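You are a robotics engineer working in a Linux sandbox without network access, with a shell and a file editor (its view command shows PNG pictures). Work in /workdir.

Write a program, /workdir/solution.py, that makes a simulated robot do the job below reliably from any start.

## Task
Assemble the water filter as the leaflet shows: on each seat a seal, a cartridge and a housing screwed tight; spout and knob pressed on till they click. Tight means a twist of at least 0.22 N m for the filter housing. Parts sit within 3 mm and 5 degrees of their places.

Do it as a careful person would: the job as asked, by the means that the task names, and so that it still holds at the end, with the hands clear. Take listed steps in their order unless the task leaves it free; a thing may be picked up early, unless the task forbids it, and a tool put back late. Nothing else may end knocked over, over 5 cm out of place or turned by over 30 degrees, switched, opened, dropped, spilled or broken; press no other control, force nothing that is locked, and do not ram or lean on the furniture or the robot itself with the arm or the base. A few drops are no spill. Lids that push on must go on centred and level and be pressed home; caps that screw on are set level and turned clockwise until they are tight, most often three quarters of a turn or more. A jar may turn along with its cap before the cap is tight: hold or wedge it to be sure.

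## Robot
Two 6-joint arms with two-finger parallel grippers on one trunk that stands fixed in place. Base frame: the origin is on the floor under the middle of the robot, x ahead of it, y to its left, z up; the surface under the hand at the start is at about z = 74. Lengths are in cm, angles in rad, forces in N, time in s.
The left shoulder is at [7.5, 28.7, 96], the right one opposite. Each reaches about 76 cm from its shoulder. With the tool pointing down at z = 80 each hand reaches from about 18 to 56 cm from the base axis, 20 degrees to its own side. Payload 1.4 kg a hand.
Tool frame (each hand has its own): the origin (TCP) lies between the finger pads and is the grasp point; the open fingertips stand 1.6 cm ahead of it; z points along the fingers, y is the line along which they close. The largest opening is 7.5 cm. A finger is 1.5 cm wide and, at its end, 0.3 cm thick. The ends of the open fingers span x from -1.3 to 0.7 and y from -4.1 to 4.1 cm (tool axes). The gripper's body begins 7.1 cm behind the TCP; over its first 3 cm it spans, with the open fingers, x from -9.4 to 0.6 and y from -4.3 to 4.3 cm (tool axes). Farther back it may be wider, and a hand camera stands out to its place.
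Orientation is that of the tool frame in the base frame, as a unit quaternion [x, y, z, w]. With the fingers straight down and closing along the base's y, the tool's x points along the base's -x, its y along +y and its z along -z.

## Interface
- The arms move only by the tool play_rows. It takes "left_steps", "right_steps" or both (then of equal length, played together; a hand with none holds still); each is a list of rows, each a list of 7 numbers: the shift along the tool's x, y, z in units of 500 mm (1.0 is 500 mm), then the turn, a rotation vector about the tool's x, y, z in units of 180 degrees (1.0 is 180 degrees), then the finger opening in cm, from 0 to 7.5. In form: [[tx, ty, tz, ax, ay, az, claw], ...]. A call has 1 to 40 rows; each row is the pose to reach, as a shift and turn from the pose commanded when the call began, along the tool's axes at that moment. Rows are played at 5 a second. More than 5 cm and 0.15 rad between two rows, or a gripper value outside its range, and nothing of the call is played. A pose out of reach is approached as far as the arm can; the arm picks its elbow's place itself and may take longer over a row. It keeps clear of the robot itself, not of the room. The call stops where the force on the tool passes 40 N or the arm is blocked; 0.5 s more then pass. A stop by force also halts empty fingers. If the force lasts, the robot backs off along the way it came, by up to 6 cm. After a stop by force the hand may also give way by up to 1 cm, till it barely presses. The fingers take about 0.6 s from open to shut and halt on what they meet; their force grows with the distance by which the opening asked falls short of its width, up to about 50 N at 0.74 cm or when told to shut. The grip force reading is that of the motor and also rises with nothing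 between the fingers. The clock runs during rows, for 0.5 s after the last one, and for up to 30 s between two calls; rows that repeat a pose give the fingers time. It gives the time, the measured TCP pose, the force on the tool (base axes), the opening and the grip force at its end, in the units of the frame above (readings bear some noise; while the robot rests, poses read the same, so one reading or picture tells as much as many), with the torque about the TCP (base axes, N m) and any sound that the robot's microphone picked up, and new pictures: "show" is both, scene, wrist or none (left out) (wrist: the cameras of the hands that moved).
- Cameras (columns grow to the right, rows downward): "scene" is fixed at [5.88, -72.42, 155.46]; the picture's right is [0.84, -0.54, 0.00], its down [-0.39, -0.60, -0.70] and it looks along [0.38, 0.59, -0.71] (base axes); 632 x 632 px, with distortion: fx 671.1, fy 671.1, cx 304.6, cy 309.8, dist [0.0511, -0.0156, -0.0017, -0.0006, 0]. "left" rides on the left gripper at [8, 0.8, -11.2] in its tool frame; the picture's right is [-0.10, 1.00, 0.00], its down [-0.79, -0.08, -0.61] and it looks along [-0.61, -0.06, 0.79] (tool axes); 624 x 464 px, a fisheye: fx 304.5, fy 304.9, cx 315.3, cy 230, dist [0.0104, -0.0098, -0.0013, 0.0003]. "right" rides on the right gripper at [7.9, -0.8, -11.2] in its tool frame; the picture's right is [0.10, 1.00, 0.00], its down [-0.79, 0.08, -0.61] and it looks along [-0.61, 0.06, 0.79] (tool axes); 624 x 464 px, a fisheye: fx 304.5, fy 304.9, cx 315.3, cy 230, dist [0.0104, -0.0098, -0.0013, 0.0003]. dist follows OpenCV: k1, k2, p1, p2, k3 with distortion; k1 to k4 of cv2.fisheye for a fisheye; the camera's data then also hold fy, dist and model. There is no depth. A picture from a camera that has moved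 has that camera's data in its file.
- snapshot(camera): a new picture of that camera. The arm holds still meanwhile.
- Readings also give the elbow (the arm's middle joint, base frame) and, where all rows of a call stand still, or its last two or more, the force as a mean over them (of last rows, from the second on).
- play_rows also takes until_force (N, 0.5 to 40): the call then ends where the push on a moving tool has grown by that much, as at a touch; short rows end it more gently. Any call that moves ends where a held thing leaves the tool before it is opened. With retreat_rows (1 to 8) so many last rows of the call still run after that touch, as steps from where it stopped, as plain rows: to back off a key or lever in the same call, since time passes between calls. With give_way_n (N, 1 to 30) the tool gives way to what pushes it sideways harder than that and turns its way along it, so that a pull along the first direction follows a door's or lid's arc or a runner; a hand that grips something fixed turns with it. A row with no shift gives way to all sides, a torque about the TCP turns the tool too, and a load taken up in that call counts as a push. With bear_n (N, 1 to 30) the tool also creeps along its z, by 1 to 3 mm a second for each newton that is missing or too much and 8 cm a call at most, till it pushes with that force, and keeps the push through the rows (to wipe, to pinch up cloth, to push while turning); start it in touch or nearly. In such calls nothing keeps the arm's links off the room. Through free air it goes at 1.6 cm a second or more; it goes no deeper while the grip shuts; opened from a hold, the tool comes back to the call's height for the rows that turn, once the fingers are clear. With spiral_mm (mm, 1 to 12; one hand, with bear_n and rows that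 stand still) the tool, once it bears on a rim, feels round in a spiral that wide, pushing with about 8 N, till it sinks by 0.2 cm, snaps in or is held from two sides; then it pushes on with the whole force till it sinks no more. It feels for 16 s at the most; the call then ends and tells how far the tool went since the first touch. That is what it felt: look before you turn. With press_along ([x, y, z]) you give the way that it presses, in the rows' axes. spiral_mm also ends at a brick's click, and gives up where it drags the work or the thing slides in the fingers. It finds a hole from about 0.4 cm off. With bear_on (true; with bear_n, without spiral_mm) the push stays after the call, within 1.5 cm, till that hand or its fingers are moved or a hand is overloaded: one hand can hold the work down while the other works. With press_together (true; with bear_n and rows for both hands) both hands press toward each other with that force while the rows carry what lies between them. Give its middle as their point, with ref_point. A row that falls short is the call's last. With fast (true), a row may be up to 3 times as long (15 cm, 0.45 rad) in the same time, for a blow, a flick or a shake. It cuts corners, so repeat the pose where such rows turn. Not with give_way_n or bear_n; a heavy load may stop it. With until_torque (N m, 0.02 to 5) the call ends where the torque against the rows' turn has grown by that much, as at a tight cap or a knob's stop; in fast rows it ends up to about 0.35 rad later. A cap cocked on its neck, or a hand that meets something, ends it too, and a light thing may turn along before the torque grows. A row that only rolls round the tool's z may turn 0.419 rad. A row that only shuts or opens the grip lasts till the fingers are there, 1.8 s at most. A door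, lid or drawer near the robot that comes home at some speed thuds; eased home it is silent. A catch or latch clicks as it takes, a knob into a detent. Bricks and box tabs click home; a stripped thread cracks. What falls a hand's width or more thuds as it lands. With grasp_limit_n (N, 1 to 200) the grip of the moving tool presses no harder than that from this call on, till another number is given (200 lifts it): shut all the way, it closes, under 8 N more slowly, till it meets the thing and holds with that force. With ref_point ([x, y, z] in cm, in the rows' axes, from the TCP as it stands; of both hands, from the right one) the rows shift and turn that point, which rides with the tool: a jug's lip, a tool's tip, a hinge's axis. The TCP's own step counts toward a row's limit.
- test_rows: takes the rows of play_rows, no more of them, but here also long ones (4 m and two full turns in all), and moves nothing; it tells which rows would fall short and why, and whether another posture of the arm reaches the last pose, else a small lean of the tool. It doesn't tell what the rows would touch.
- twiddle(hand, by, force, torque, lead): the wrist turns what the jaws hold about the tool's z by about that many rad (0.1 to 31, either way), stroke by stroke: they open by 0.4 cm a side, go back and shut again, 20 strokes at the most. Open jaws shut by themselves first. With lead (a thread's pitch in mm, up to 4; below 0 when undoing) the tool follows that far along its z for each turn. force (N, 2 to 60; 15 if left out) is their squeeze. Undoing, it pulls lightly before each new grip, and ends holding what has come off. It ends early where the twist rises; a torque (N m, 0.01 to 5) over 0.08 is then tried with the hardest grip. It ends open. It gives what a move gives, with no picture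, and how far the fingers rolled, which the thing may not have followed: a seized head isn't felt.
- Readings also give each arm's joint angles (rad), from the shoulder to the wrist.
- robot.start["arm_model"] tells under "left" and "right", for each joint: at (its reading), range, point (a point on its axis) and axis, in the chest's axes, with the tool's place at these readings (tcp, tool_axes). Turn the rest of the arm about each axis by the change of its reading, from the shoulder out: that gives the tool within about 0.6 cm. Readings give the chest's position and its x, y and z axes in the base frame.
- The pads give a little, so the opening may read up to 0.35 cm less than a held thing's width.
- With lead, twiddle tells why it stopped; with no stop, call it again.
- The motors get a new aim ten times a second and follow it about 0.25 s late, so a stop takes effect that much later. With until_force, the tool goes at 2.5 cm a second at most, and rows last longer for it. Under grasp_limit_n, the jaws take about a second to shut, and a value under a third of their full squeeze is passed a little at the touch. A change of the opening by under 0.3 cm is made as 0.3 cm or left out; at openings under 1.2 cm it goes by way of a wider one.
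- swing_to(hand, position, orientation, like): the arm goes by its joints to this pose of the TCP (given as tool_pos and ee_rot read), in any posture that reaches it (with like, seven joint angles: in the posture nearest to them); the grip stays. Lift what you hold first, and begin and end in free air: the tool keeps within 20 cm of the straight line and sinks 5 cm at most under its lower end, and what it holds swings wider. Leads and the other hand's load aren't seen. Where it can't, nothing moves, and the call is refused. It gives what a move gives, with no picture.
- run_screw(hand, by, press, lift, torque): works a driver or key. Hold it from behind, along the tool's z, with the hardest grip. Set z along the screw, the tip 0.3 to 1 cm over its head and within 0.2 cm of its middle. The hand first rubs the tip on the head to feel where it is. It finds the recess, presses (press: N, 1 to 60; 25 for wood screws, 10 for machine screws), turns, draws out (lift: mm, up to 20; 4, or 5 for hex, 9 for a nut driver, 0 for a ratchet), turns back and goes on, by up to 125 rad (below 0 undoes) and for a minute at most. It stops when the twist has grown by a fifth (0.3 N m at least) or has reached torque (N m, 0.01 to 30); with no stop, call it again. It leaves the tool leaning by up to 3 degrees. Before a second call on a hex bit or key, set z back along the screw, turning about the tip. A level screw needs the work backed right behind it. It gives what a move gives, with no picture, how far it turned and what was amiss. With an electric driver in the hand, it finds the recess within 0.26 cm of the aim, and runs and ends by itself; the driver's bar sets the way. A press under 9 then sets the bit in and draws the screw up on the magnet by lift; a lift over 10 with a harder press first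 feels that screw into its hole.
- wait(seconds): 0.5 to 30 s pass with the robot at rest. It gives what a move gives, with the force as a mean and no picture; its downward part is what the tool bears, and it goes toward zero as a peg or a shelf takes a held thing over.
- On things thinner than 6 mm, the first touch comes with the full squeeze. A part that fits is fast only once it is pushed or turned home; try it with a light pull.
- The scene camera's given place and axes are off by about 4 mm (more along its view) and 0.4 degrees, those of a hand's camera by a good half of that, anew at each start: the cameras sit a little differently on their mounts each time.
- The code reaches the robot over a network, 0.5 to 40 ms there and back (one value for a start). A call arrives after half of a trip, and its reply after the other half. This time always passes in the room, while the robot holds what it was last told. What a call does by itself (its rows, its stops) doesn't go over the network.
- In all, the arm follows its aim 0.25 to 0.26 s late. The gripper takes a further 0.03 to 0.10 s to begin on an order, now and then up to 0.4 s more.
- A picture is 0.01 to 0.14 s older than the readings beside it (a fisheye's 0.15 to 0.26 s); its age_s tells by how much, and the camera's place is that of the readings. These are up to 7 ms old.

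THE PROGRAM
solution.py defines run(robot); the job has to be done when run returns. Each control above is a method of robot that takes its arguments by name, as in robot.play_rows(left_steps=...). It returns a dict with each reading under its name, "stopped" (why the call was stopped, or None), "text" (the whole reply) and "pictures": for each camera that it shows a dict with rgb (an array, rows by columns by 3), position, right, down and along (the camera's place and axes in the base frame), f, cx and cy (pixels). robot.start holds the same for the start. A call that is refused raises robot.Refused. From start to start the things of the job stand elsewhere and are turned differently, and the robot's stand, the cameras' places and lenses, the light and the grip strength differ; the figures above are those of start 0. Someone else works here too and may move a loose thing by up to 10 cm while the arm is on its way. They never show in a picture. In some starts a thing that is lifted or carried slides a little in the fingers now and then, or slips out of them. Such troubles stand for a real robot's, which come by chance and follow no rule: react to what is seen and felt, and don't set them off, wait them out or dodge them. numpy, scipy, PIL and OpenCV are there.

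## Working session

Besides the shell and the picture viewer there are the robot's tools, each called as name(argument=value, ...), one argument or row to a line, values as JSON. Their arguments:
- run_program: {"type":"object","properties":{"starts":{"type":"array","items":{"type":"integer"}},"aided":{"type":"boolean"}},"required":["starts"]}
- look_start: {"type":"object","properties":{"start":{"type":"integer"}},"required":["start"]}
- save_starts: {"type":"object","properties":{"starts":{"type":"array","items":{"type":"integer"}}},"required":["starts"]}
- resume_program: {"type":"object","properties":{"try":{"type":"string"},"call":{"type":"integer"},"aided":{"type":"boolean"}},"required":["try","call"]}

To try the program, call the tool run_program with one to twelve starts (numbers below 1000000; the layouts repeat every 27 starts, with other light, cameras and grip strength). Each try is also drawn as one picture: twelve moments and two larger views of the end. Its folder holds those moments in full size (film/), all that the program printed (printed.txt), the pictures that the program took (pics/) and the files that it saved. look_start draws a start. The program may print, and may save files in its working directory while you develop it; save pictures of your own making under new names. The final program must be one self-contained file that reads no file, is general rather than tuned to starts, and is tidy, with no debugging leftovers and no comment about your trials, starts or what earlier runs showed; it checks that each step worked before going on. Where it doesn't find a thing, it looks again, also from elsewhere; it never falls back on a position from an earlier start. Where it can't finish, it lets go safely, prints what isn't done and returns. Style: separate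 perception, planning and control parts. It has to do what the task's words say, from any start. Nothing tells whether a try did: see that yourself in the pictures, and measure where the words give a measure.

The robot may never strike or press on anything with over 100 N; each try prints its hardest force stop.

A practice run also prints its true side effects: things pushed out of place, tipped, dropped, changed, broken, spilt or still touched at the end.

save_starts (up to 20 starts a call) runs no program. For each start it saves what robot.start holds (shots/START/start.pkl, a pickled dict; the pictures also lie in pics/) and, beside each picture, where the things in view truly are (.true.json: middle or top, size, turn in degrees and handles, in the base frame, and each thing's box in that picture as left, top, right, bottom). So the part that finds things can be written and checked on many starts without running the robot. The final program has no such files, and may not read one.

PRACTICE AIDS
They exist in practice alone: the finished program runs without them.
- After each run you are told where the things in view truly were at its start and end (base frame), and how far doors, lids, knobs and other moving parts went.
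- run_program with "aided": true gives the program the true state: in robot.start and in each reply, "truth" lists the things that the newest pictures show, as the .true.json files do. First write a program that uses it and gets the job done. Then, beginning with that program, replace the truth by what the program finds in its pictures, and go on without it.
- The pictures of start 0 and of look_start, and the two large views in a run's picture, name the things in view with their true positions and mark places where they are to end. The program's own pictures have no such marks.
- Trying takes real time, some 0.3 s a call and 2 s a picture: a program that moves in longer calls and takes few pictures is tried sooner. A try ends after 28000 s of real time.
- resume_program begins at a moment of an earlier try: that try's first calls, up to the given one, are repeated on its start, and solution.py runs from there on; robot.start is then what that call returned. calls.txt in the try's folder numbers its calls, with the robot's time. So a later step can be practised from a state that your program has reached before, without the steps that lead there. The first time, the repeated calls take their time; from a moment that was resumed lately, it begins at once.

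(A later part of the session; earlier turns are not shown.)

run_program(
  starts=[170,181,182,183,184,185,186,187,188,189,190,191],
)

```text
start 170: the program ran to its end; ended at 1276 s after 421 calls; force stops 0; side effects: none; picture: runs/050_start170/film.png
truly, at the start (base frame, cm): water filter base middle [60.9, -1.4, 77.3], turned 86.0 degrees; sealing ring middle [44.6, 5.0, 75.8], turned -98.0 degrees; white sediment cartridge middle [63.8, 32.4, 77.8], turned -100.0 degrees; sealing ring middle [43.4, -3.4, 75.8], turned -98.0 degrees; black carbon cartridge middle [68.8, 24.2, 77.8], turned 56.0 degrees; sealing ring middle [42.0, -11.5, 75.8], turned -98.0 degrees; orange mineral cartridge middle [48.5, 28.1, 77.8], turned 30.0 degrees; filter housing middle [77.2, -15.7, 76.8], turned 170.0 degrees; filter housing middle [44.2, -49.1, 76.8], turned 135.0 degrees; filter housing middle [48.0, -39.4, 76.8], turned 156.0 degrees; swivel spout middle [43.6, -21.9, 75.9], turned 167.0 degrees; tap knob middle [55.7, 25.3, 74.9], turned -71.0 degrees; seal rest middle [43.4, -3.4, 74.8], turned -98.0 degrees; spout holder middle [66.5, -34.0, 75.5], turned -90.0 degrees
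truly, at the end (base frame, cm): water filter base middle [61.0, -1.4, 77.3], turned 86.0 degrees; sealing ring middle [60.3, -11.8, 77.8], turned 167.0 degrees; white sediment cartridge middle [60.2, -11.8, 82.9], turned 166.0 degrees; sealing ring middle [60.8, -3.2, 77.8], turned -179.0 degrees; black carbon cartridge middle [60.8, -3.1, 82.9], turned 65.0 degrees; sealing ring middle [61.5, 5.6, 77.8], turned -151.0 degrees; orange mineral cartridge middle [61.5, 5.7, 82.9], turned 52.0 degrees; filter housing middle [60.8, -3.1, 83.1], turned -20.0 degrees; filter housing middle [60.3, -11.9, 83.1], turned -115.0 degrees; filter housing middle [61.4, 5.7, 83.1], turned 139.0 degrees; swivel spout middle [59.9, 15.7, 86.2], turned 86.0 degrees; tap knob middle [64.9, 12.8, 79.2], turned -99.0 degrees
The water filter is assembled.

start 181: the program ran to its end; ended at 1239 s after 376 calls; force stops 0; side effects: none; picture: runs/050_start181/film.png
truly, at the start (base frame, cm): water filter base middle [43.0, 11.0, 77.3], turned -90.0 degrees; sealing ring middle [26.4, 24.2, 75.8], turned -78.0 degrees; white sediment cartridge middle [56.3, 47.8, 77.8], turned 58.0 degrees; sealing ring middle [28.1, 15.9, 75.8], turned -78.0 degrees; black carbon cartridge middle [28.2, 38.0, 77.8], turned 147.0 degrees; sealing ring middle [29.8, 7.6, 75.8], turned -78.0 degrees; orange mineral cartridge middle [46.8, 42.6, 77.8], turned 89.0 degrees; filter housing middle [38.2, -17.9, 76.8], turned -67.0 degrees; filter housing middle [28.9, -19.2, 76.8], turned 93.0 degrees; filter housing middle [60.3, -14.8, 76.8], turned -149.0 degrees; swivel spout middle [54.6, -1.2, 75.0], turned -28.0 degrees; tap knob middle [41.9, 43.5, 74.9], turned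 -96.0 degrees; seal rest middle [28.1, 15.9, 74.8], turned -78.0 degrees; spout holder middle [51.5, -19.0, 75.5], turned -90.0 degrees
truly, at the end (base frame, cm): water filter base middle [43.0, 11.0, 77.3], turned -90.0 degrees; sealing ring middle [42.9, 3.9, 77.8], turned -94.0 degrees; white sediment cartridge middle [43.0, 21.4, 82.9], turned -30.0 degrees; sealing ring middle [42.9, 21.4, 77.8], turned -91.0 degrees; black carbon cartridge middle [43.0, 12.7, 82.9], turned 122.0 degrees; sealing ring middle [43.0, 12.7, 77.8], turned -110.0 degrees; orange mineral cartridge middle [43.0, 3.9, 82.9], turned 1.0 degrees; filter housing middle [43.0, 12.7, 83.1], turned 169.0 degrees; filter housing middle [43.0, 21.5, 83.1], turned -107.0 degrees; filter housing middle [43.0, 3.9, 83.1], turned -53.0 degrees; swivel spout middle [45.2, -6.0, 86.2], turned -89.0 degrees; tap knob middle [40.0, -3.5, 79.2], turned 173.0 degrees; seal rest middle [28.1, 15.9, 74.8], turned -78.0 degrees; spout holder middle [51.4, -19.0, 75.5], turned -89.0 degrees
orange cartridge, attempt 1: the left arm stopped: stopped in row 6 (left hand): the held thing left the tool; the commanded pose is now the measured one
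The water filter is assembled.

start 182: the program ran to its end; ended at 1115 s after 336 calls; force stops 0; side effects: none; picture: runs/050_start182/film.png
truly, at the start (base frame, cm): water filter base middle [44.7, -7.7, 77.3], turned -96.0 degrees; sealing ring middle [28.0, 5.2, 75.8], turned -98.0 degrees; white sediment cartridge middle [56.4, 6.7, 77.8], turned -98.0 degrees; sealing ring middle [26.9, -3.2, 75.8], turned -98.0 degrees; black carbon cartridge middle [44.1, 17.2, 77.8], turned -55.0 degrees; sealing ring middle [25.7, -11.7, 75.8], turned -98.0 degrees; orange mineral cartridge middle [32.1, 16.8, 77.8], turned 73.0 degrees; filter housing middle [40.7, -33.3, 76.8], turned -15.0 degrees; filter housing middle [29.9, -37.1, 76.8], turned 86.0 degrees; filter housing middle [28.2, -23.6, 76.8], turned 91.0 degrees; swivel spout middle [48.1, -43.9, 75.0], turned 32.0 degrees; tap knob middle [25.0, 37.3, 74.9], turned 134.0 degrees; seal rest middle [26.9, -3.2, 74.8], turned -98.0 degrees; spout holder middle [55.1, -38.4, 75.5], turned -103.0 degrees
truly, at the end (base frame, cm): water filter base middle [44.7, -7.7, 77.3], turned -96.0 degrees; sealing ring middle [44.9, -5.9, 77.8], turned 163.0 degrees; white sediment cartridge middle [45.9, 2.7, 82.9], turned -116.0 degrees; sealing ring middle [45.8, 2.7, 77.8], turned -137.0 degrees; black carbon cartridge middle [44.9, -6.0, 82.9], turned -59.0 degrees; sealing ring middle [43.9, -14.7, 77.8], turned 119.0 degrees; orange mineral cartridge middle [43.9, -14.7, 82.9], turned -26.0 degrees; filter housing middle [43.9, -14.7, 83.1], turned 178.0 degrees; filter housing middle [45.8, 2.7, 83.1], turned 148.0 degrees; filter housing middle [44.9, -6.0, 83.1], turned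 135.0 degrees; swivel spout middle [44.9, -24.8, 86.2], turned -97.0 degrees; tap knob middle [40.0, -21.8, 79.2], turned 23.0 degrees; spout holder middle [55.1, -38.4, 75.5], turned -103.0 degrees
The water filter is assembled.

start 183: the program ran to its end; ended at 1203 s after 371 calls; force stops 0; side effects: none; picture: runs/050_start183/film.png
truly, at the start (base frame, cm): water filter base middle [47.0, -4.0, 77.3], turned -91.0 degrees; sealing ring middle [31.3, 0.1, 75.8], turned -81.0 degrees; white sediment cartridge middle [65.9, 25.4, 77.8], turned -91.0 degrees; sealing ring middle [32.7, -8.3, 75.8], turned -81.0 degrees; black carbon cartridge middle [42.5, 34.4, 77.8], turned 146.0 degrees; sealing ring middle [34.1, -16.6, 75.8], turned -81.0 degrees; orange mineral cartridge middle [59.8, 13.4, 77.8], turned -134.0 degrees; filter housing middle [61.9, -21.1, 76.8], turned -3.0 degrees; filter housing middle [31.8, -28.5, 76.8], turned 63.0 degrees; filter housing middle [40.7, -30.1, 76.8], turned 152.0 degrees; swivel spout middle [36.2, -41.3, 75.0], turned -3.0 degrees; tap knob middle [49.2, 34.9, 74.9], turned -170.0 degrees; seal rest middle [32.7, -8.3, 74.8], turned -81.0 degrees; spout holder middle [56.5, -34.0, 75.5], turned -90.0 degrees
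truly, at the end (base frame, cm): water filter base middle [47.0, -4.0, 77.3], turned -91.0 degrees; sealing ring middle [47.2, 6.5, 77.8], turned 9.0 degrees; white sediment cartridge middle [47.2, 6.5, 82.9], turned -170.0 degrees; sealing ring middle [46.9, -11.0, 77.8], turned 141.0 degrees; black carbon cartridge middle [47.0, -2.3, 82.9], turned 49.0 degrees; sealing ring middle [47.0, -2.2, 77.8], turned 173.0 degrees; orange mineral cartridge middle [46.9, -11.1, 82.9], turned 160.0 degrees; filter housing middle [46.8, -11.1, 83.1], turned -173.0 degrees; filter housing middle [47.2, 6.5, 83.1], turned 150.0 degrees; filter housing middle [47.0, -2.3, 83.1], turned 145.0 degrees; swivel spout middle [48.8, -21.0, 86.2], turned -91.0 degrees; tap knob middle [43.7, -18.4, 79.2], turned 162.0 degrees; spout holder middle [56.5, -34.0, 75.5], turned -90.0 degrees; seal rest middle [32.7, -8.3, 74.8], turned -81.0 degrees
The water filter is assembled.

start 184: the program ran to its end; ended at 1303 s after 410 calls; force stops 0; side effects: none; picture: runs/050_start184/film.png
truly, at the start (base frame, cm): water filter base middle [55.0, 8.4, 77.3], turned -100.0 degrees; sealing ring middle [31.0, 4.1, 75.8], turned -85.0 degrees; white sediment cartridge middle [41.3, 7.8, 77.8], turned -9.0 degrees; sealing ring middle [31.8, -4.4, 75.8], turned -85.0 degrees; black carbon cartridge middle [45.0, 47.6, 77.8], turned 161.0 degrees; sealing ring middle [32.5, -12.9, 75.8], turned -85.0 degrees; orange mineral cartridge middle [54.9, 37.8, 77.8], turned -139.0 degrees; filter housing middle [44.4, -17.3, 76.8], turned 148.0 degrees; filter housing middle [31.5, -26.1, 76.8], turned 23.0 degrees; filter housing middle [45.1, -35.9, 76.8], turned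 155.0 degrees; swivel spout middle [65.4, -23.2, 75.7], turned 127.0 degrees; tap knob middle [36.9, 17.4, 74.9], turned -137.0 degrees; seal rest middle [31.8, -4.4, 74.8], turned -85.0 degrees; spout holder middle [58.2, -31.7, 75.5], turned -95.0 degrees
truly, at the end (base frame, cm): water filter base middle [55.0, 8.4, 77.3], turned -100.0 degrees; sealing ring middle [56.8, 18.7, 77.8], turned -35.0 degrees; white sediment cartridge middle [56.9, 18.8, 82.9], turned -48.0 degrees; sealing ring middle [53.7, 1.5, 77.8], turned -37.0 degrees; black carbon cartridge middle [55.3, 10.2, 82.9], turned 159.0 degrees; sealing ring middle [55.2, 10.1, 77.8], turned -79.0 degrees; orange mineral cartridge middle [53.8, 1.5, 82.9], turned 121.0 degrees; filter housing middle [55.3, 10.1, 83.1], turned -128.0 degrees; filter housing middle [56.9, 18.8, 83.1], turned -161.0 degrees; filter housing middle [53.7, 1.5, 83.1], turned -66.0 degrees; swivel spout middle [54.1, -8.7, 86.2], turned -100.0 degrees; tap knob middle [49.4, -5.3, 79.2], turned -111.0 degrees; spout holder middle [58.2, -31.7, 75.5], turned -95.0 degrees
The water filter is assembled.

start 185: the program ran to its end; ended at 1194 s after 386 calls; force stops 0; side effects: none; picture: runs/050_start185/film.png
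truly, at the start (base frame, cm): water filter base middle [58.5, -4.3, 77.3], turned 89.0 degrees; sealing ring middle [44.3, 0.7, 75.8], turned -99.0 degrees; white sediment cartridge middle [44.9, 19.4, 77.8], turned 105.0 degrees; sealing ring middle [43.0, -7.7, 75.8], turned -99.0 degrees; black carbon cartridge middle [51.8, 30.5, 77.8], turned -32.0 degrees; sealing ring middle [41.7, -16.1, 75.8], turned -99.0 degrees; orange mineral cartridge middle [67.7, 20.1, 77.8], turned -75.0 degrees; filter housing middle [66.5, -34.0, 76.8], turned -7.0 degrees; filter housing middle [42.4, -33.0, 76.8], turned 66.0 degrees; filter housing middle [29.7, -17.9, 76.8], turned -11.0 degrees; swivel spout middle [46.3, -48.3, 75.0], turned 43.0 degrees; tap knob middle [48.1, 12.8, 74.9], turned 68.0 degrees; seal rest middle [43.0, -7.7, 74.8], turned -99.0 degrees; spout holder middle [55.7, -34.0, 75.5], turned -82.0 degrees
truly, at the end (base frame, cm): water filter base middle [58.5, -4.3, 77.3], turned 89.0 degrees; sealing ring middle [58.4, -5.9, 77.8], turned -128.0 degrees; white sediment cartridge middle [58.3, -14.8, 82.9], turned 20.0 degrees; sealing ring middle [58.3, -14.8, 77.8], turned -175.0 degrees; black carbon cartridge middle [58.5, -6.0, 82.9], turned -60.0 degrees; sealing ring middle [58.6, 2.9, 77.8], turned -11.0 degrees; orange mineral cartridge middle [58.6, 2.8, 82.9], turned -118.0 degrees; filter housing middle [58.3, -14.8, 83.1], turned 159.0 degrees; filter housing middle [58.6, 2.8, 83.1], turned 155.0 degrees; filter housing middle [58.4, -6.0, 83.1], turned 139.0 degrees; swivel spout middle [56.6, 12.8, 86.2], turned 89.0 degrees; tap knob middle [61.7, 10.2, 79.2], turned 9.0 degrees; spout holder middle [55.7, -34.0, 75.5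], turned -82.0 degrees
The water filter is assembled.

start 186: the program ran to its end; ended at 1138 s after 364 calls; force stops 0; side effects: none; picture: runs/050_start186/film.png
truly, at the start (base frame, cm): water filter base middle [50.9, 2.8, 77.3], turned -101.0 degrees; sealing ring middle [36.1, 13.3, 75.8], turned -88.0 degrees; white sediment cartridge middle [36.5, 30.9, 77.8], turned -156.0 degrees; sealing ring middle [36.4, 4.8, 75.8], turned -88.0 degrees; black carbon cartridge middle [52.7, 48.9, 77.8], turned -144.0 degrees; sealing ring middle [36.6, -3.7, 75.8], turned -88.0 degrees; orange mineral cartridge middle [61.0, 27.2, 77.8], turned -11.0 degrees; filter housing middle [36.1, -28.2, 76.8], turned 100.0 degrees; filter housing middle [30.7, -14.0, 76.8], turned 12.0 degrees; filter housing middle [51.6, -44.2, 76.8], turned -113.0 degrees; swivel spout middle [50.5, -31.9, 76.2], turned 32.0 degrees; tap knob middle [28.0, 5.1, 74.9], turned 94.0 degrees; seal rest middle [36.4, 4.8, 74.8], turned -88.0 degrees; spout holder middle [59.1, -33.9, 75.5], turned -94.0 degrees
truly, at the end (base frame, cm): water filter base middle [50.9, 2.7, 77.3], turned -102.0 degrees; sealing ring middle [53.0, 13.1, 77.8], turned -84.0 degrees; white sediment cartridge middle [53.0, 13.0, 82.9], turned 102.0 degrees; sealing ring middle [49.5, -4.3, 77.8], turned -146.0 degrees; black carbon cartridge middle [51.2, 4.4, 82.9], turned 120.0 degrees; sealing ring middle [51.3, 4.4, 77.8], turned -161.0 degrees; orange mineral cartridge middle [49.4, -4.2, 82.9], turned -112.0 degrees; filter housing middle [49.5, -4.2, 83.1], turned 159.0 degrees; filter housing middle [53.0, 13.0, 83.1], turned 157.0 degrees; filter housing middle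 [51.3, 4.4, 83.1], turned 166.0 degrees; swivel spout middle [49.6, -14.3, 86.2], turned -102.0 degrees; tap knob middle [45.1, -10.9, 79.2], turned 62.0 degrees; spout holder middle [59.1, -33.9, 75.5], turned -94.0 degrees
The water filter is assembled.

start 187: the program ran to its end; ended at 1170 s after 385 calls; force stops 0; side effects: none; picture: runs/050_start187/film.png
truly, at the start (base frame, cm): water filter base middle [56.2, 9.7, 77.3], turned 101.0 degrees; sealing ring middle [38.1, 11.3, 75.8], turned -79.0 degrees; white sediment cartridge middle [32.4, 21.8, 77.8], turned 74.0 degrees; sealing ring middle [39.7, 3.0, 75.8], turned -79.0 degrees; black carbon cartridge middle [54.9, 35.2, 77.8], turned -69.0 degrees; sealing ring middle [41.3, -5.4, 75.8], turned -79.0 degrees; orange mineral cartridge middle [35.5, 47.1, 77.8], turned 85.0 degrees; filter housing middle [45.7, -36.9, 76.8], turned 84.0 degrees; filter housing middle [33.0, -27.5, 76.8], turned 124.0 degrees; filter housing middle [50.5, -25.6, 79.0], turned -65.0 degrees; swivel spout middle [61.4, -28.6, 75.6], turned 133.0 degrees; tap knob middle [29.5, 27.6, 74.9], turned -34.0 degrees; seal rest middle [39.7, 3.0, 74.8], turned -79.0 degrees; spout holder middle [59.7, -20.7, 75.5], turned -65.0 degrees
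truly, at the end (base frame, cm): water filter base middle [56.2, 9.7, 77.3], turned 101.0 degrees; sealing ring middle [58.1, -0.7, 77.8], turned -142.0 degrees; white sediment cartridge middle [58.1, -0.6, 82.9], turned 4.0 degrees; sealing ring middle [54.8, 16.6, 77.8], turned -113.0 degrees; black carbon cartridge middle [56.6, 8.0, 82.9], turned -50.0 degrees; sealing ring middle [56.4, 8.0, 77.8], turned -42.0 degrees; orange mineral cartridge middle [54.9, 16.7, 82.9], turned -69.0 degrees; filter housing middle [58.1, -0.7, 83.1], turned -175.0 degrees; filter housing middle [56.5, 8.0, 83.1], turned -178.0 degrees; filter housing middle [54.9, 16.6, 83.1], turned -2.0 degrees; swivel spout middle [50.9, 26.0, 86.2], turned 100.0 degrees; tap knob middle [56.5, 24.5, 79.2], turned -39.0 degrees
The water filter is assembled.

start 188: the program ran to its end; ended at 1214 s after 358 calls; force stops 0; side effects: none; picture: runs/050_start188/film.png
truly, at the start (base frame, cm): water filter base middle [43.0, 6.0, 77.3], turned -90.0 degrees; sealing ring middle [30.0, 12.0, 75.8], turned -97.0 degrees; white sediment cartridge middle [36.2, 37.8, 77.8], turned 153.0 degrees; sealing ring middle [29.0, 3.5, 75.8], turned -97.0 degrees; black carbon cartridge middle [54.1, 6.3, 77.8], turned -126.0 degrees; sealing ring middle [28.0, -4.9, 75.8], turned -97.0 degrees; orange mineral cartridge middle [58.1, 25.1, 77.8], turned 101.0 degrees; filter housing middle [34.1, -19.1, 76.8], turned 164.0 degrees; filter housing middle [55.1, -12.3, 76.8], turned -116.0 degrees; filter housing middle [31.2, -31.0, 76.8], turned -151.0 degrees; swivel spout middle [52.3, -25.0, 75.4], turned -170.0 degrees; tap knob middle [34.6, 28.8, 74.9], turned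 -85.0 degrees; seal rest middle [29.0, 3.5, 74.8], turned -97.0 degrees; spout holder middle [48.6, -26.5, 75.5], turned -97.0 degrees
truly, at the end (base frame, cm): water filter base middle [43.0, 6.0, 77.3], turned -90.0 degrees; sealing ring middle [43.1, 7.7, 77.8], turned 55.0 degrees; white sediment cartridge middle [43.0, 16.5, 82.9], turned 78.0 degrees; sealing ring middle [43.0, 16.6, 77.8], turned 66.0 degrees; black carbon cartridge middle [43.0, 7.7, 82.9], turned -165.0 degrees; sealing ring middle [43.1, -1.1, 77.8], turned 17.0 degrees; orange mineral cartridge middle [43.0, -1.2, 82.9], turned 5.0 degrees; filter housing middle [43.0, 16.5, 83.1], turned 84.0 degrees; filter housing middle [43.0, 7.7, 83.1], turned 170.0 degrees; filter housing middle [43.0, -1.1, 83.1], turned 163.0 degrees; swivel spout middle [45.2, -11.0, 86.2], turned -91.0 degrees; tap knob middle [40.0, -8.5, 79.2], turned -169.0 degrees; spout holder middle [48.6, -26.5, 75.5], turned -97.0 degrees
The water filter is assembled.

start 189: the program ran to its end; ended at 1224 s after 392 calls; force stops 0; side effects: none; picture: runs/050_start189/film.png
truly, at the start (base frame, cm): water filter base middle [53.6, -3.9, 77.3], turned -63.0 degrees; sealing ring middle [35.1, 5.6, 75.8], turned -92.0 degrees; white sediment cartridge middle [36.3, 21.7, 77.8], turned -13.0 degrees; sealing ring middle [34.8, -2.9, 75.8], turned -92.0 degrees; black carbon cartridge middle [50.8, 36.6, 77.8], turned 81.0 degrees; sealing ring middle [34.6, -11.4, 75.8], turned -92.0 degrees; orange mineral cartridge middle [43.4, 20.6, 77.8], turned -92.0 degrees; filter housing middle [51.6, -48.8, 76.8], turned 174.0 degrees; filter housing middle [45.9, -31.9, 76.8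], turned 14.0 degrees; filter housing middle [29.7, -31.3, 76.8], turned 111.0 degrees; swivel spout middle [39.9, -38.3, 75.0], turned 71.0 degrees; tap knob middle [29.9, 12.9, 74.9], turned 84.0 degrees; seal rest middle [34.8, -2.9, 74.8], turned -92.0 degrees; spout holder middle [56.5, -34.0, 75.5], turned -90.0 degrees
truly, at the end (base frame, cm): water filter base middle [53.6, -3.9, 77.3], turned -63.0 degrees; sealing ring middle [56.9, -10.3, 77.8], turned -139.0 degrees; white sediment cartridge middle [48.8, 5.5, 82.9], turned -8.0 degrees; sealing ring middle [48.9, 5.5, 77.8], turned 63.0 degrees; black carbon cartridge middle [52.8, -2.4, 82.9], turned 61.0 degrees; sealing ring middle [52.8, -2.5, 77.8], turned -105.0 degrees; orange mineral cartridge middle [56.8, -10.3, 82.9], turned -159.0 degrees; filter housing middle [48.9, 5.4, 83.1], turned -41.0 degrees; filter housing middle [56.8, -10.3, 83.1], turned -149.0 degrees; filter housing middle [52.8, -2.4, 83.1], turned -178.0 degrees; swivel spout middle [63.3, -18.1, 86.2], turned -62.0 degrees; tap knob middle [57.4, -18.2, 79.2], turned 19.0 degrees; spout holder middle [56.5, -34.0, 75.5], turned -90.0 degrees
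seal on seat 1, attempt 1: the filter base has moved
The water filter is assembled.

start 190: the program ran to its end; ended at 1537 s after 473 calls; force stops 0; side effects: none; picture: runs/050_start190/film.png
truly, at the start (base frame, cm): water filter base middle [53.0, -3.1, 77.3], turned -84.0 degrees; sealing ring middle [35.7, 8.7, 75.8], turned -86.0 degrees; white sediment cartridge middle [44.7, 19.1, 77.8], turned -84.0 degrees; sealing ring middle [36.3, 0.2, 75.8], turned -86.0 degrees; black carbon cartridge middle [61.0, 34.9, 77.8], turned 63.0 degrees; sealing ring middle [36.9, -8.3, 75.8], turned -86.0 degrees; orange mineral cartridge middle [53.2, 35.5, 77.8], turned -62.0 degrees; filter housing middle [38.4, -21.2, 76.8], turned 120.0 degrees; filter housing middle [42.2, -37.0, 76.8], turned -97.0 degrees; filter housing middle [51.6, -41.1, 76.8], turned -91.0 degrees; swivel spout middle [69.2, -17.2, 75.0], turned 9.0 degrees; tap knob middle [42.2, 30.3, 74.9], turned 116.0 degrees; seal rest middle [36.3, 0.2, 74.8], turned -86.0 degrees; spout holder middle [61.5, -34.0, 75.5], turned -90.0 degrees
truly, at the end (base frame, cm): water filter base middle [52.8, -3.2, 77.3], turned -84.0 degrees; sealing ring middle [51.8, 7.3, 77.8], turned -46.0 degrees; white sediment cartridge middle [51.8, 7.2, 82.9], turned -139.0 degrees; sealing ring middle [52.6, -1.5, 77.8], turned -69.0 degrees; black carbon cartridge middle [52.7, -1.5, 82.9], turned -12.0 degrees; sealing ring middle [53.4, -10.3, 77.8], turned 130.0 degrees; orange mineral cartridge middle [53.5, -10.3, 82.9], turned -72.0 degrees; filter housing middle [51.7, 7.3, 83.1], turned 172.0 degrees; filter housing middle [52.6, -1.5, 83.1], turned 157.0 degrees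; filter housing middle [53.5, -10.2, 83.1], turned 165.0 degrees; swivel spout middle [56.6, -19.9, 86.2], turned -84.0 degrees; tap knob middle [51.2, -17.9, 79.2], turned 165.0 degrees; spout holder middle [61.5, -34.0, 75.5], turned -90.0 degrees
orange cartridge, attempt 1: the left arm stopped: stopped in row 10 (left hand): the held thing left the tool; the commanded pose is now the measured one
orange cartridge, attempt 2: the orange cartridge is not where it was
orange cartridge, attempt 3: the orange cartridge does not go on
black cartridge, attempt 1: the black cartridge is not where it was
The water filter is assembled.

start 191: the program ran to its end; ended at 1286 s after 382 calls; force stops 0; side effects: none; picture: runs/050_start191/film.png
truly, at the start (base frame, cm): water filter base middle [43.6, -2.8, 77.3], turned -90.0 degrees; sealing ring middle [32.6, 11.0, 75.8], turned -95.0 degrees; white sediment cartridge middle [44.6, 21.3, 77.8], turned 50.0 degrees; sealing ring middle [31.9, 2.5, 75.8], turned -95.0 degrees; black carbon cartridge middle [40.2, 32.5, 77.8], turned 33.0 degrees; sealing ring middle [31.2, -6.0, 75.8], turned -95.0 degrees; orange mineral cartridge middle [45.5, 42.3, 77.8], turned -100.0 degrees; filter housing middle [35.1, -31.0, 76.8], turned -91.0 degrees; filter housing middle [25.4, -22.3, 76.8], turned 103.0 degrees; filter housing middle [61.5, -34.0, 76.8], turned 68.0 degrees; swivel spout middle [62.0, -10.0, 75.5], turned 69.0 degrees; tap knob middle [62.0, 2.2, 74.9], turned -19.0 degrees; seal rest middle [31.9, 2.5, 74.8], turned -95.0 degrees; spout holder middle [51.5, -34.0, 75.5], turned -90.0 degrees
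truly, at the end (base frame, cm): water filter base middle [43.6, -2.8, 77.3], turned -90.0 degrees; sealing ring middle [43.6, -9.9, 77.8], turned 141.0 degrees; white sediment cartridge middle [43.6, 7.7, 82.9], turned 6.0 degrees; sealing ring middle [43.6, 7.7, 77.8], turned -123.0 degrees; black carbon cartridge middle [43.6, -1.1, 82.9], turned 17.0 degrees; sealing ring middle [43.5, -1.1, 77.8], turned -140.0 degrees; orange mineral cartridge middle [43.5, -9.9, 82.9], turned -163.0 degrees; filter housing middle [43.6, -1.1, 83.1], turned 155.0 degrees; filter housing middle [43.6, 7.7, 83.1], turned 81.0 degrees; filter housing middle [43.5, -9.9, 83.1], turned 161.0 degrees; swivel spout middle [45.7, -19.8, 86.2], turned -90.0 degrees; tap knob middle [40.5, -17.3, 79.2], turned 28.0 degrees; spout holder middle [51.5, -34.0, 75.5], turned -90.0 degrees
The water filter is assembled.
```

View /workdir/runs/050_start190/film.png

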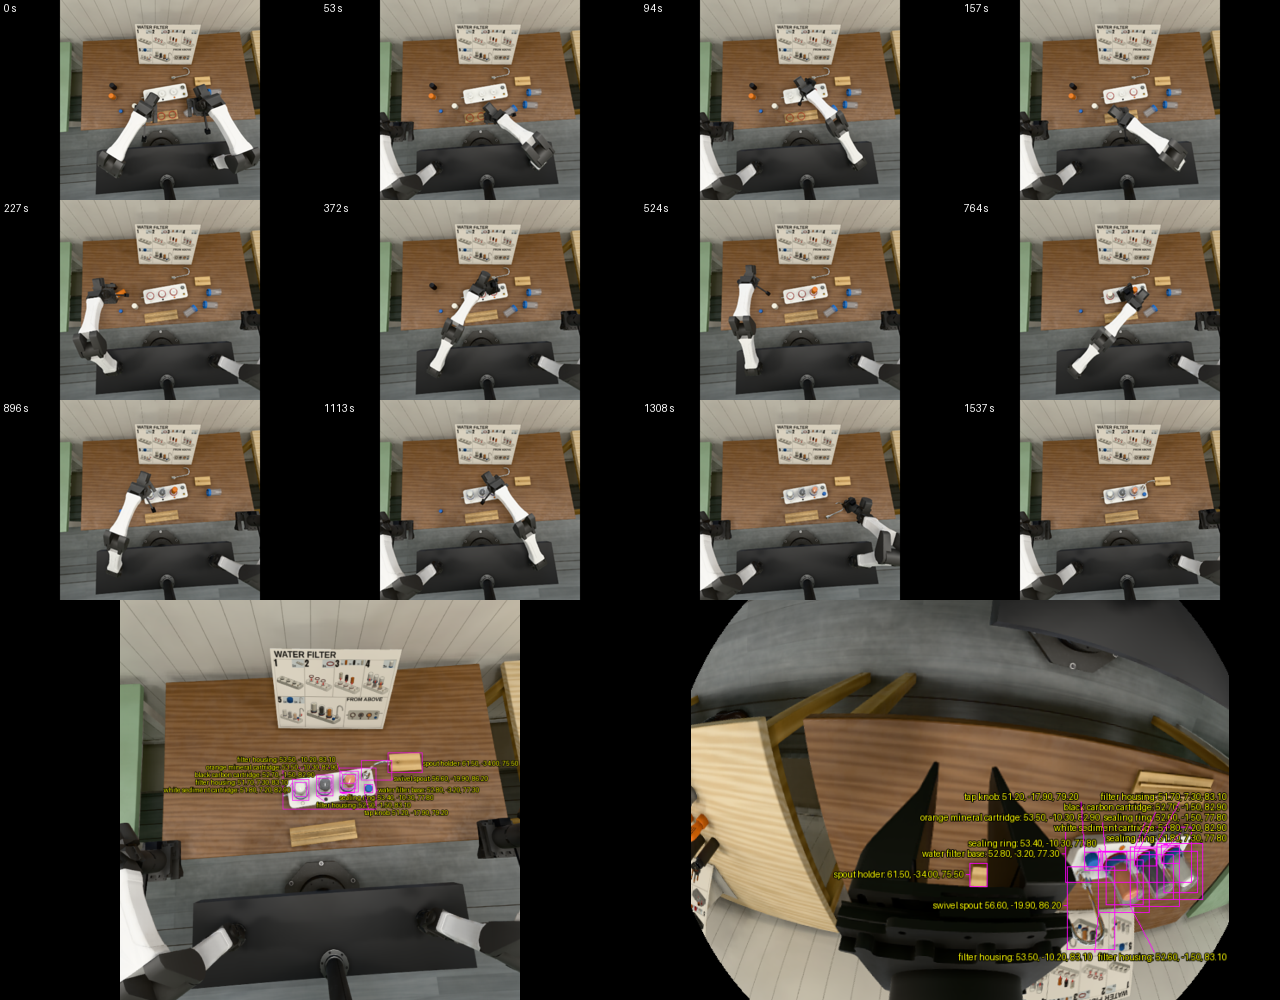

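View /workdir/runs/050_start181/film.png

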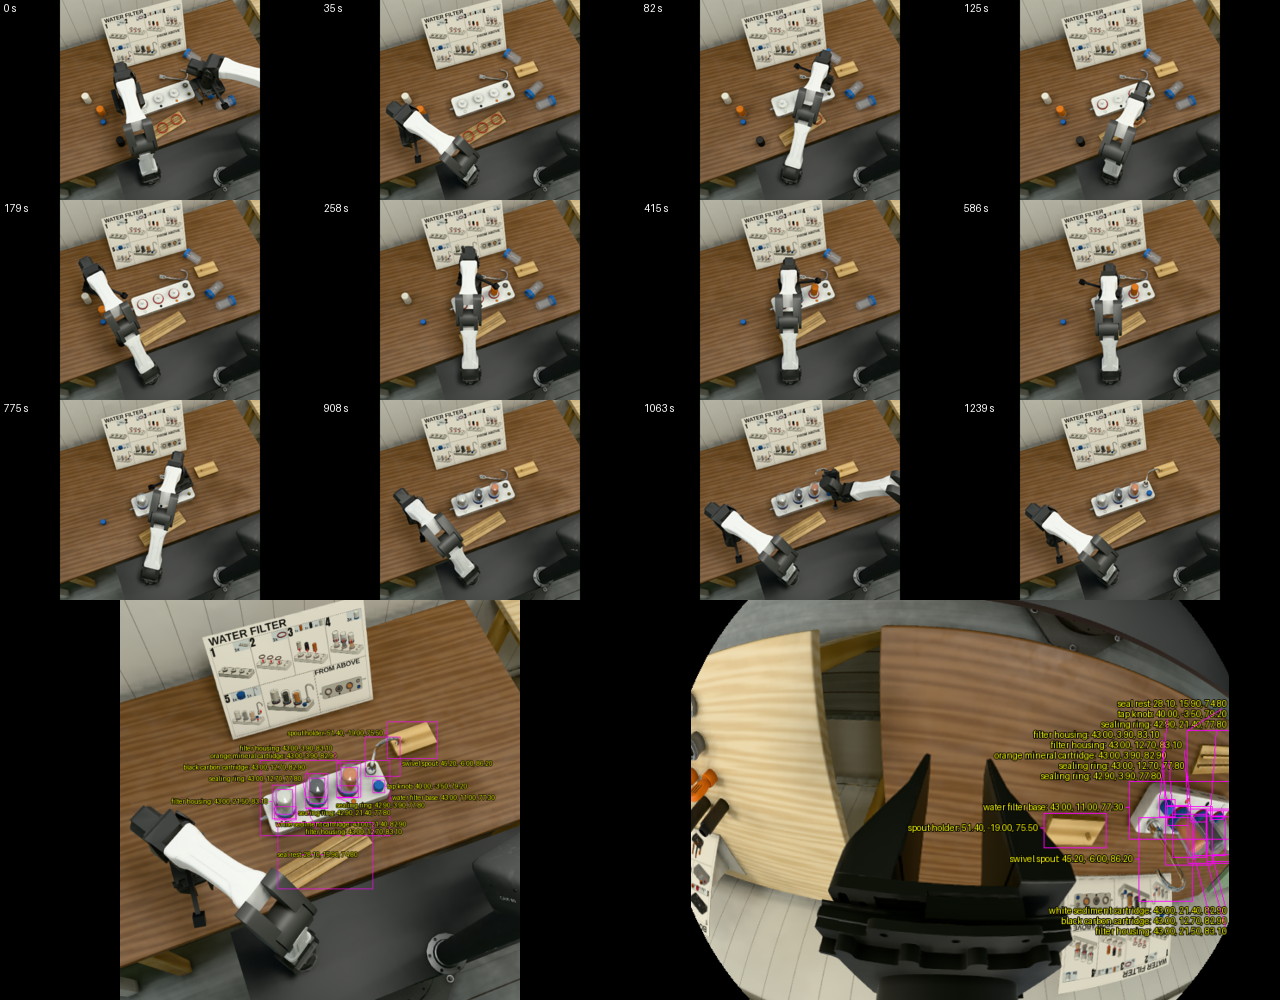

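View /workdir/runs/050_start170/film.png

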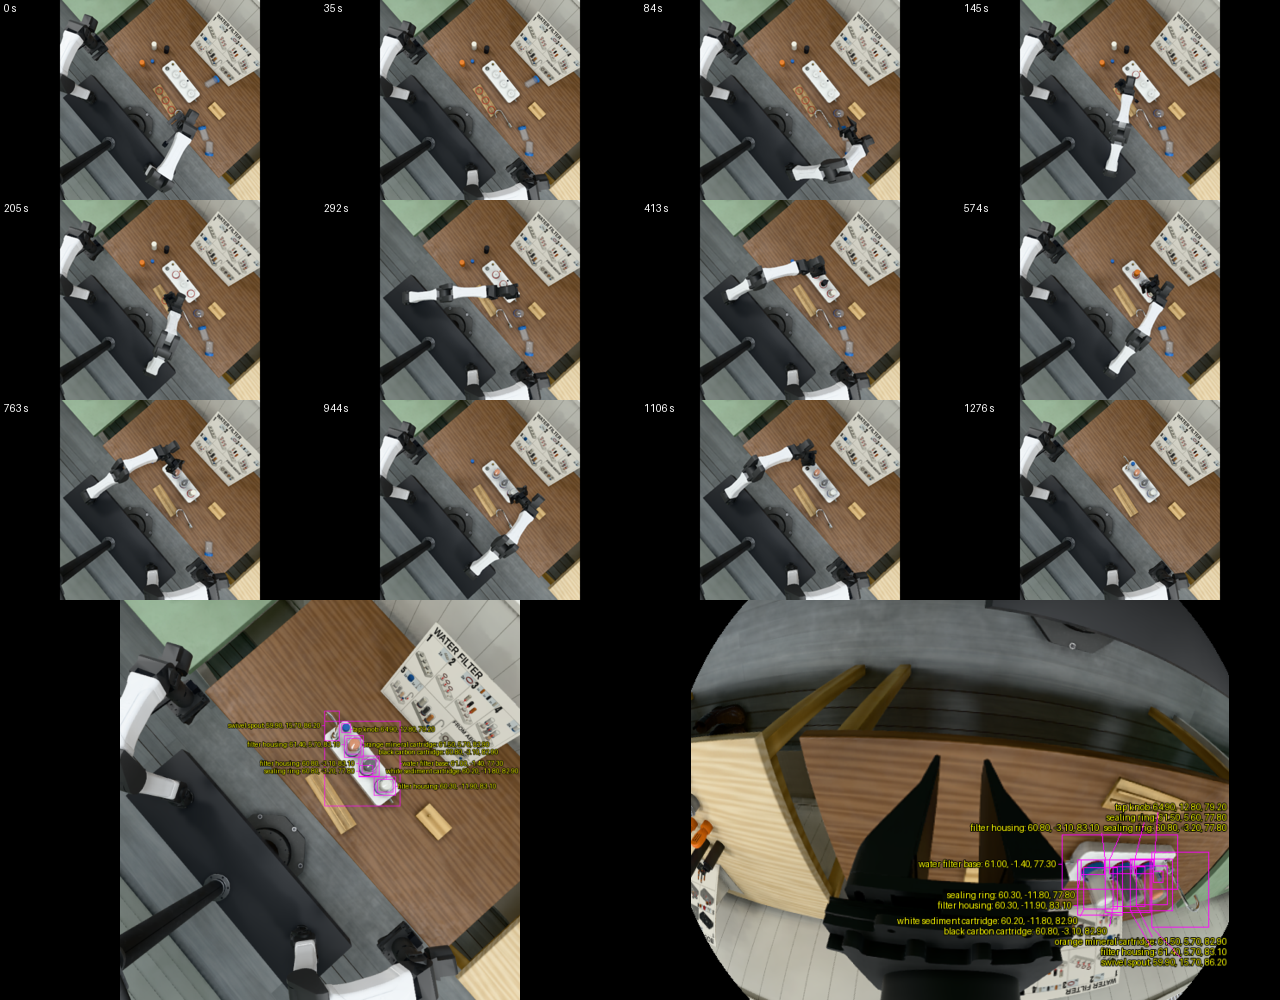

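```bash
cd /workdir; cmp solution.py runs/050_start191/solution.py && echo same; grep -n "open(\|pickle\|truth\|imwrite\|np.load\|np.save" solution.py; grep -n "print(" solution.py; grep -n -i "start [0-9]\|trial\|layout\|earlier run" solution.py; head -30 solution.py; for n in 170 181 182 183 184 185 186 187 188 189 190 191; do echo -n "$n: "; grep -c -i "thud" runs/050_start$n/calls.txt; done; ls runs/050_start190/pics | grep png | tr '\n' ' '
```

```text
same
2706:            print(f"{site.name}, attempt {attempt + 1}: {mishap}")
2720:            print(f"setting a part aside: {mishap}")
2731:            print(f"bringing a part forward: {mishap}")
2762:        print(f"stopped: {mishap}")
2764:    print("Not done: " + ", ".join(missing) if missing else "The water filter is assembled.")
"""Assembles the water filter: three seals, three cartridges, three housings, knob and spout.

The program has five parts: geometry, models (parts and arms), perception, planning and control,
followed by the task that ties them together. Lengths are in cm, angles in rad, forces in N.
"""
import contextlib
import itertools
from dataclasses import dataclass
from functools import cached_property, partial

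import cv2
import numpy as np
from scipy.ndimage import gaussian_filter1d
from scipy.spatial.transform import Rotation

cv2.setNumThreads(1)


class Mishap(Exception):
    """Something did not go as planned; the step may be tried again."""


class BadGrip(Mishap):
    """The part has to be set down and taken anew before the step is tried again."""


# ======================================================================================
# Geometry
# ======================================================================================

170: 0
181: 0
182: 0
183: 0
184: 0
185: 0
186: 0
187: 0
188: 0
189: 0
190: 0
191: 0
000_left.png 000_right.png 000_scene.png 002_left.png 004_left.png 005_left.png 007_left.png 010_right.png 011_right.png 013_right.png 014_right.png 017_scene.png 020_right.png 021_right.png 025_right.png 027_right.png 029_right.png 030_right.png 037_right.png 040_right.png 048_right.png 053_left.png 054_left.png 058_left.png 059_left.png 061_left.png 062_left.png 068_left.png 072_right.png 074_right.png 077_right.png 079_right.png 080_right.png 081_right.png 087_right.png 091_left.png 092_left.png 096_left.png 098_left.png 100_left.png 101_left.png 104_left.png 105_left.png 107_left.png 108_left.png 110_left.png 112_left.png 113_left.png 117_left.png 118_left.png 120_left.png 121_left.png 122_left.png 123_left.png 143_left.png 164_left.png 165_left.png 167_left.png 171_left.png 172_left.png 176_left.png 178_left.png 179_left.png 180_left.png 182_left.png 189_left.png 190_left.png 191_left.png 194_left.png 195_left.png 196_left.png 198_left.png 199_left.png 202_left.png 203_left.png 205_left.png 206_left.png 207_left.png 208_left.png 215_left.png 216_left.png 218_left.png 221_left.png 222_left.png 223_left.png 224_left.png 235_left.png 238_right.png 239_right.png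 243_right.png 244_right.png 245_right.png 247_right.png 256_left.png 257_left.png 305_left.png 307_right.png 308_right.png 312_right.png 313_right.png 314_right.png 316_right.png 317_right.png 324_left.png 326_left.png 367_left.png 369_right.png 370_right.png 373_right.png 374_right.png 375_right.png 377_right.png 384_right.png 385_right.png 425_right.png 428_left.png 429_left.png 432_left.png 433_left.png 434_left.png 435_left.png 436_left.png 437_left.png 447_right.png 448_right.png 455_right.png 456_right.png 457_right.png 458_right.png 461_right.png 462_right.png 463_right.png 468_right.png 469_right.png 470_right.png 471_right.png 474_right.png 475_right.png 476_right.png 477_right.png 486_right.png 488_right.png 489_right.png 491_right.png 498_right.png 499_right.png 500_right.png 502_right.png 510_right.png 511_right.png 512_right.png 514_right.png 521_right.png 522_right.png 523_right.png 525_right.png 
```

```bash
cd /workdir; python3 -c "
import cv2,numpy as np
d='runs/050_start190/pics/'
ns=(91,92,96,98,100,101,104,107,171,172,176,180)
ims=[]
for n in ns:
    i=cv2.resize(cv2.imread(d+'%03d_left.png'%n),None,fx=.75,fy=.75); cv2.putText(i,str(n),(5,22),0,.8,(0,255,255),2); ims.append(i)
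cv2.imwrite('v/a.png',np.vstack([np.hstack(ims[k:k+4]) for k in (0,4,8)]))
"; ls runs/050_start181/pics | grep png | sed -n 20,50p | tr '\n' ' '
```

```text
038_left.png 040_left.png 044_left.png 045_left.png 047_left.png 048_left.png 055_left.png 056_left.png 058_left.png 062_left.png 063_left.png 065_left.png 066_left.png 072_left.png 075_left.png 076_left.png 080_left.png 081_left.png 084_left.png 085_left.png 086_left.png 089_left.png 090_left.png 094_left.png 095_left.png 096_left.png 098_left.png 107_left.png 108_left.png 110_left.png 113_left.png 
```

View /workdir/v/a.png

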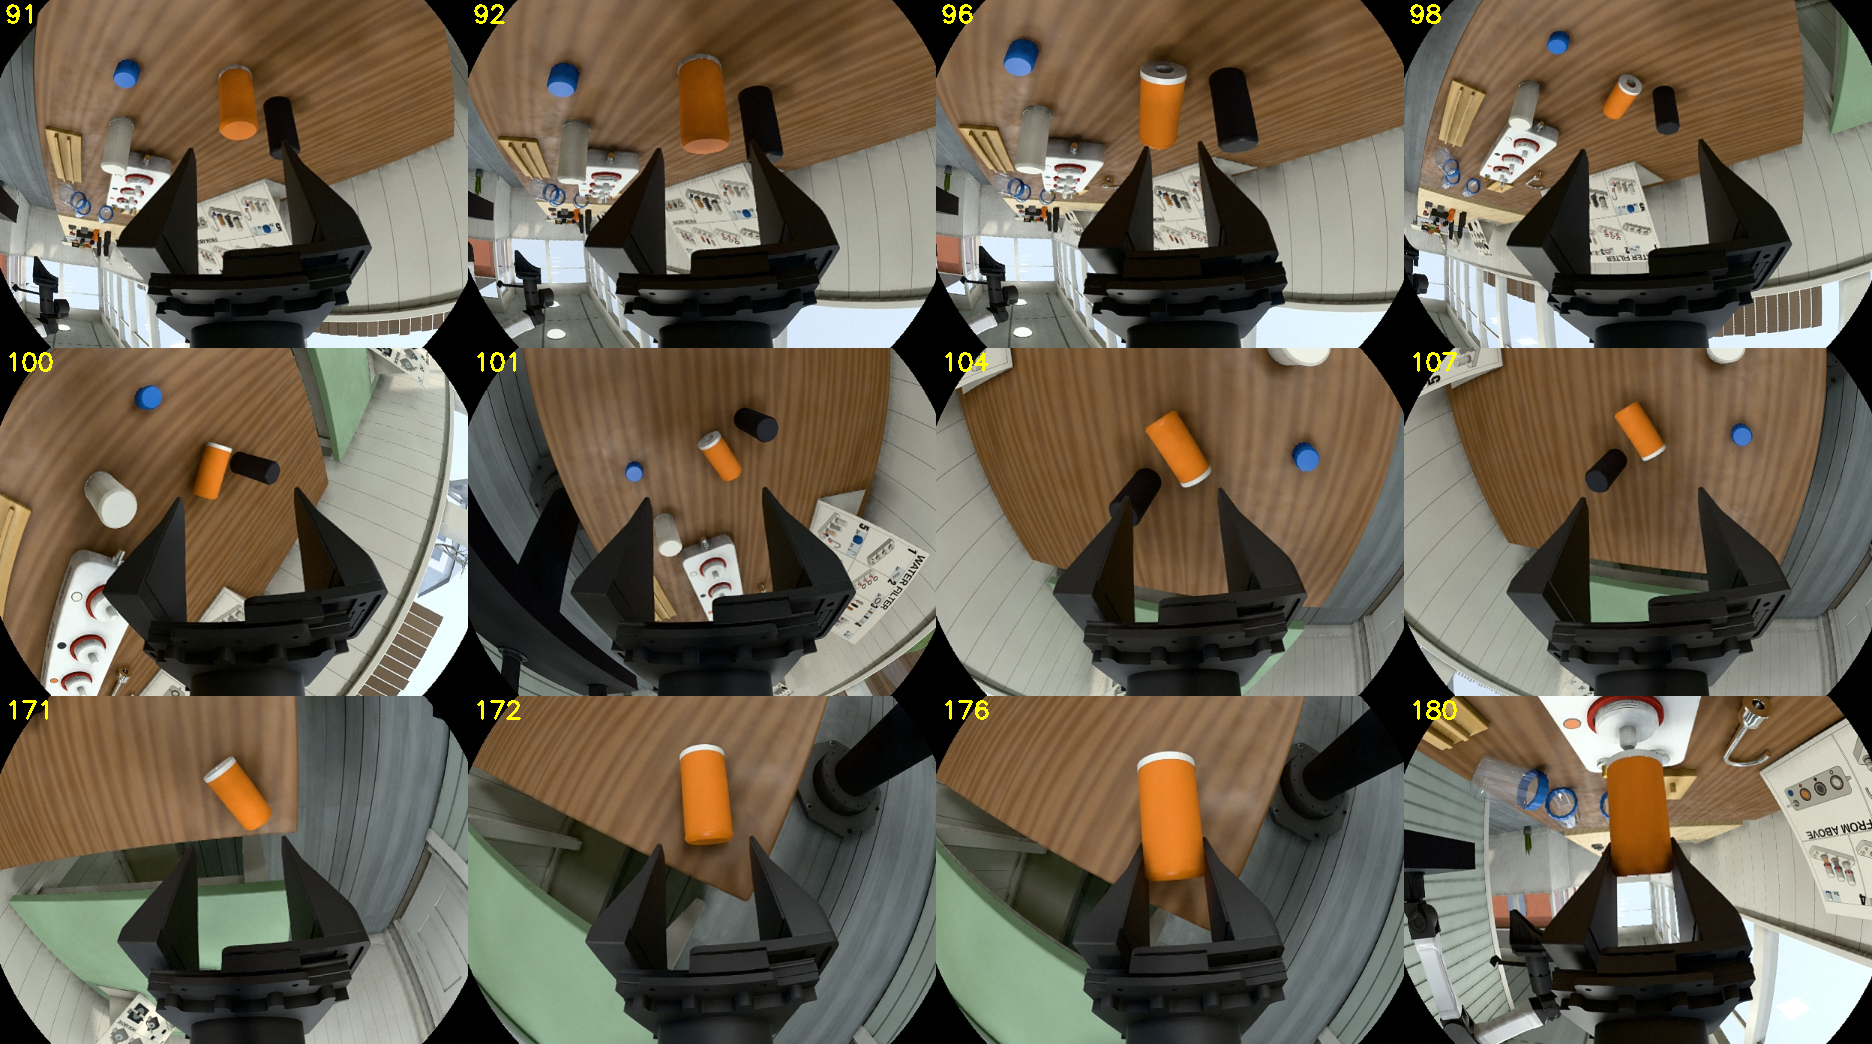

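```bash
cd /workdir; python3 -c "
import cv2,numpy as np
ims=[]
for s,n in [(190,n) for n in (190,191,194,195,198,199,202,203)]+[(181,n) for n in (75,76,80,81)]+[(181,n) for n in (84,85,86,89)]:
    i=cv2.resize(cv2.imread('runs/050_start%d/pics/%03d_left.png'%(s,n)),None,fx=.7,fy=.7); cv2.putText(i,'%d/%d'%(s,n),(5,22),0,.8,(0,255,255),2); ims.append(i)
cv2.imwrite('v/a.png',np.vstack([np.hstack(ims[k:k+4]) for k in (0,4,8,12)]))
"
```

```text
(no output)
```

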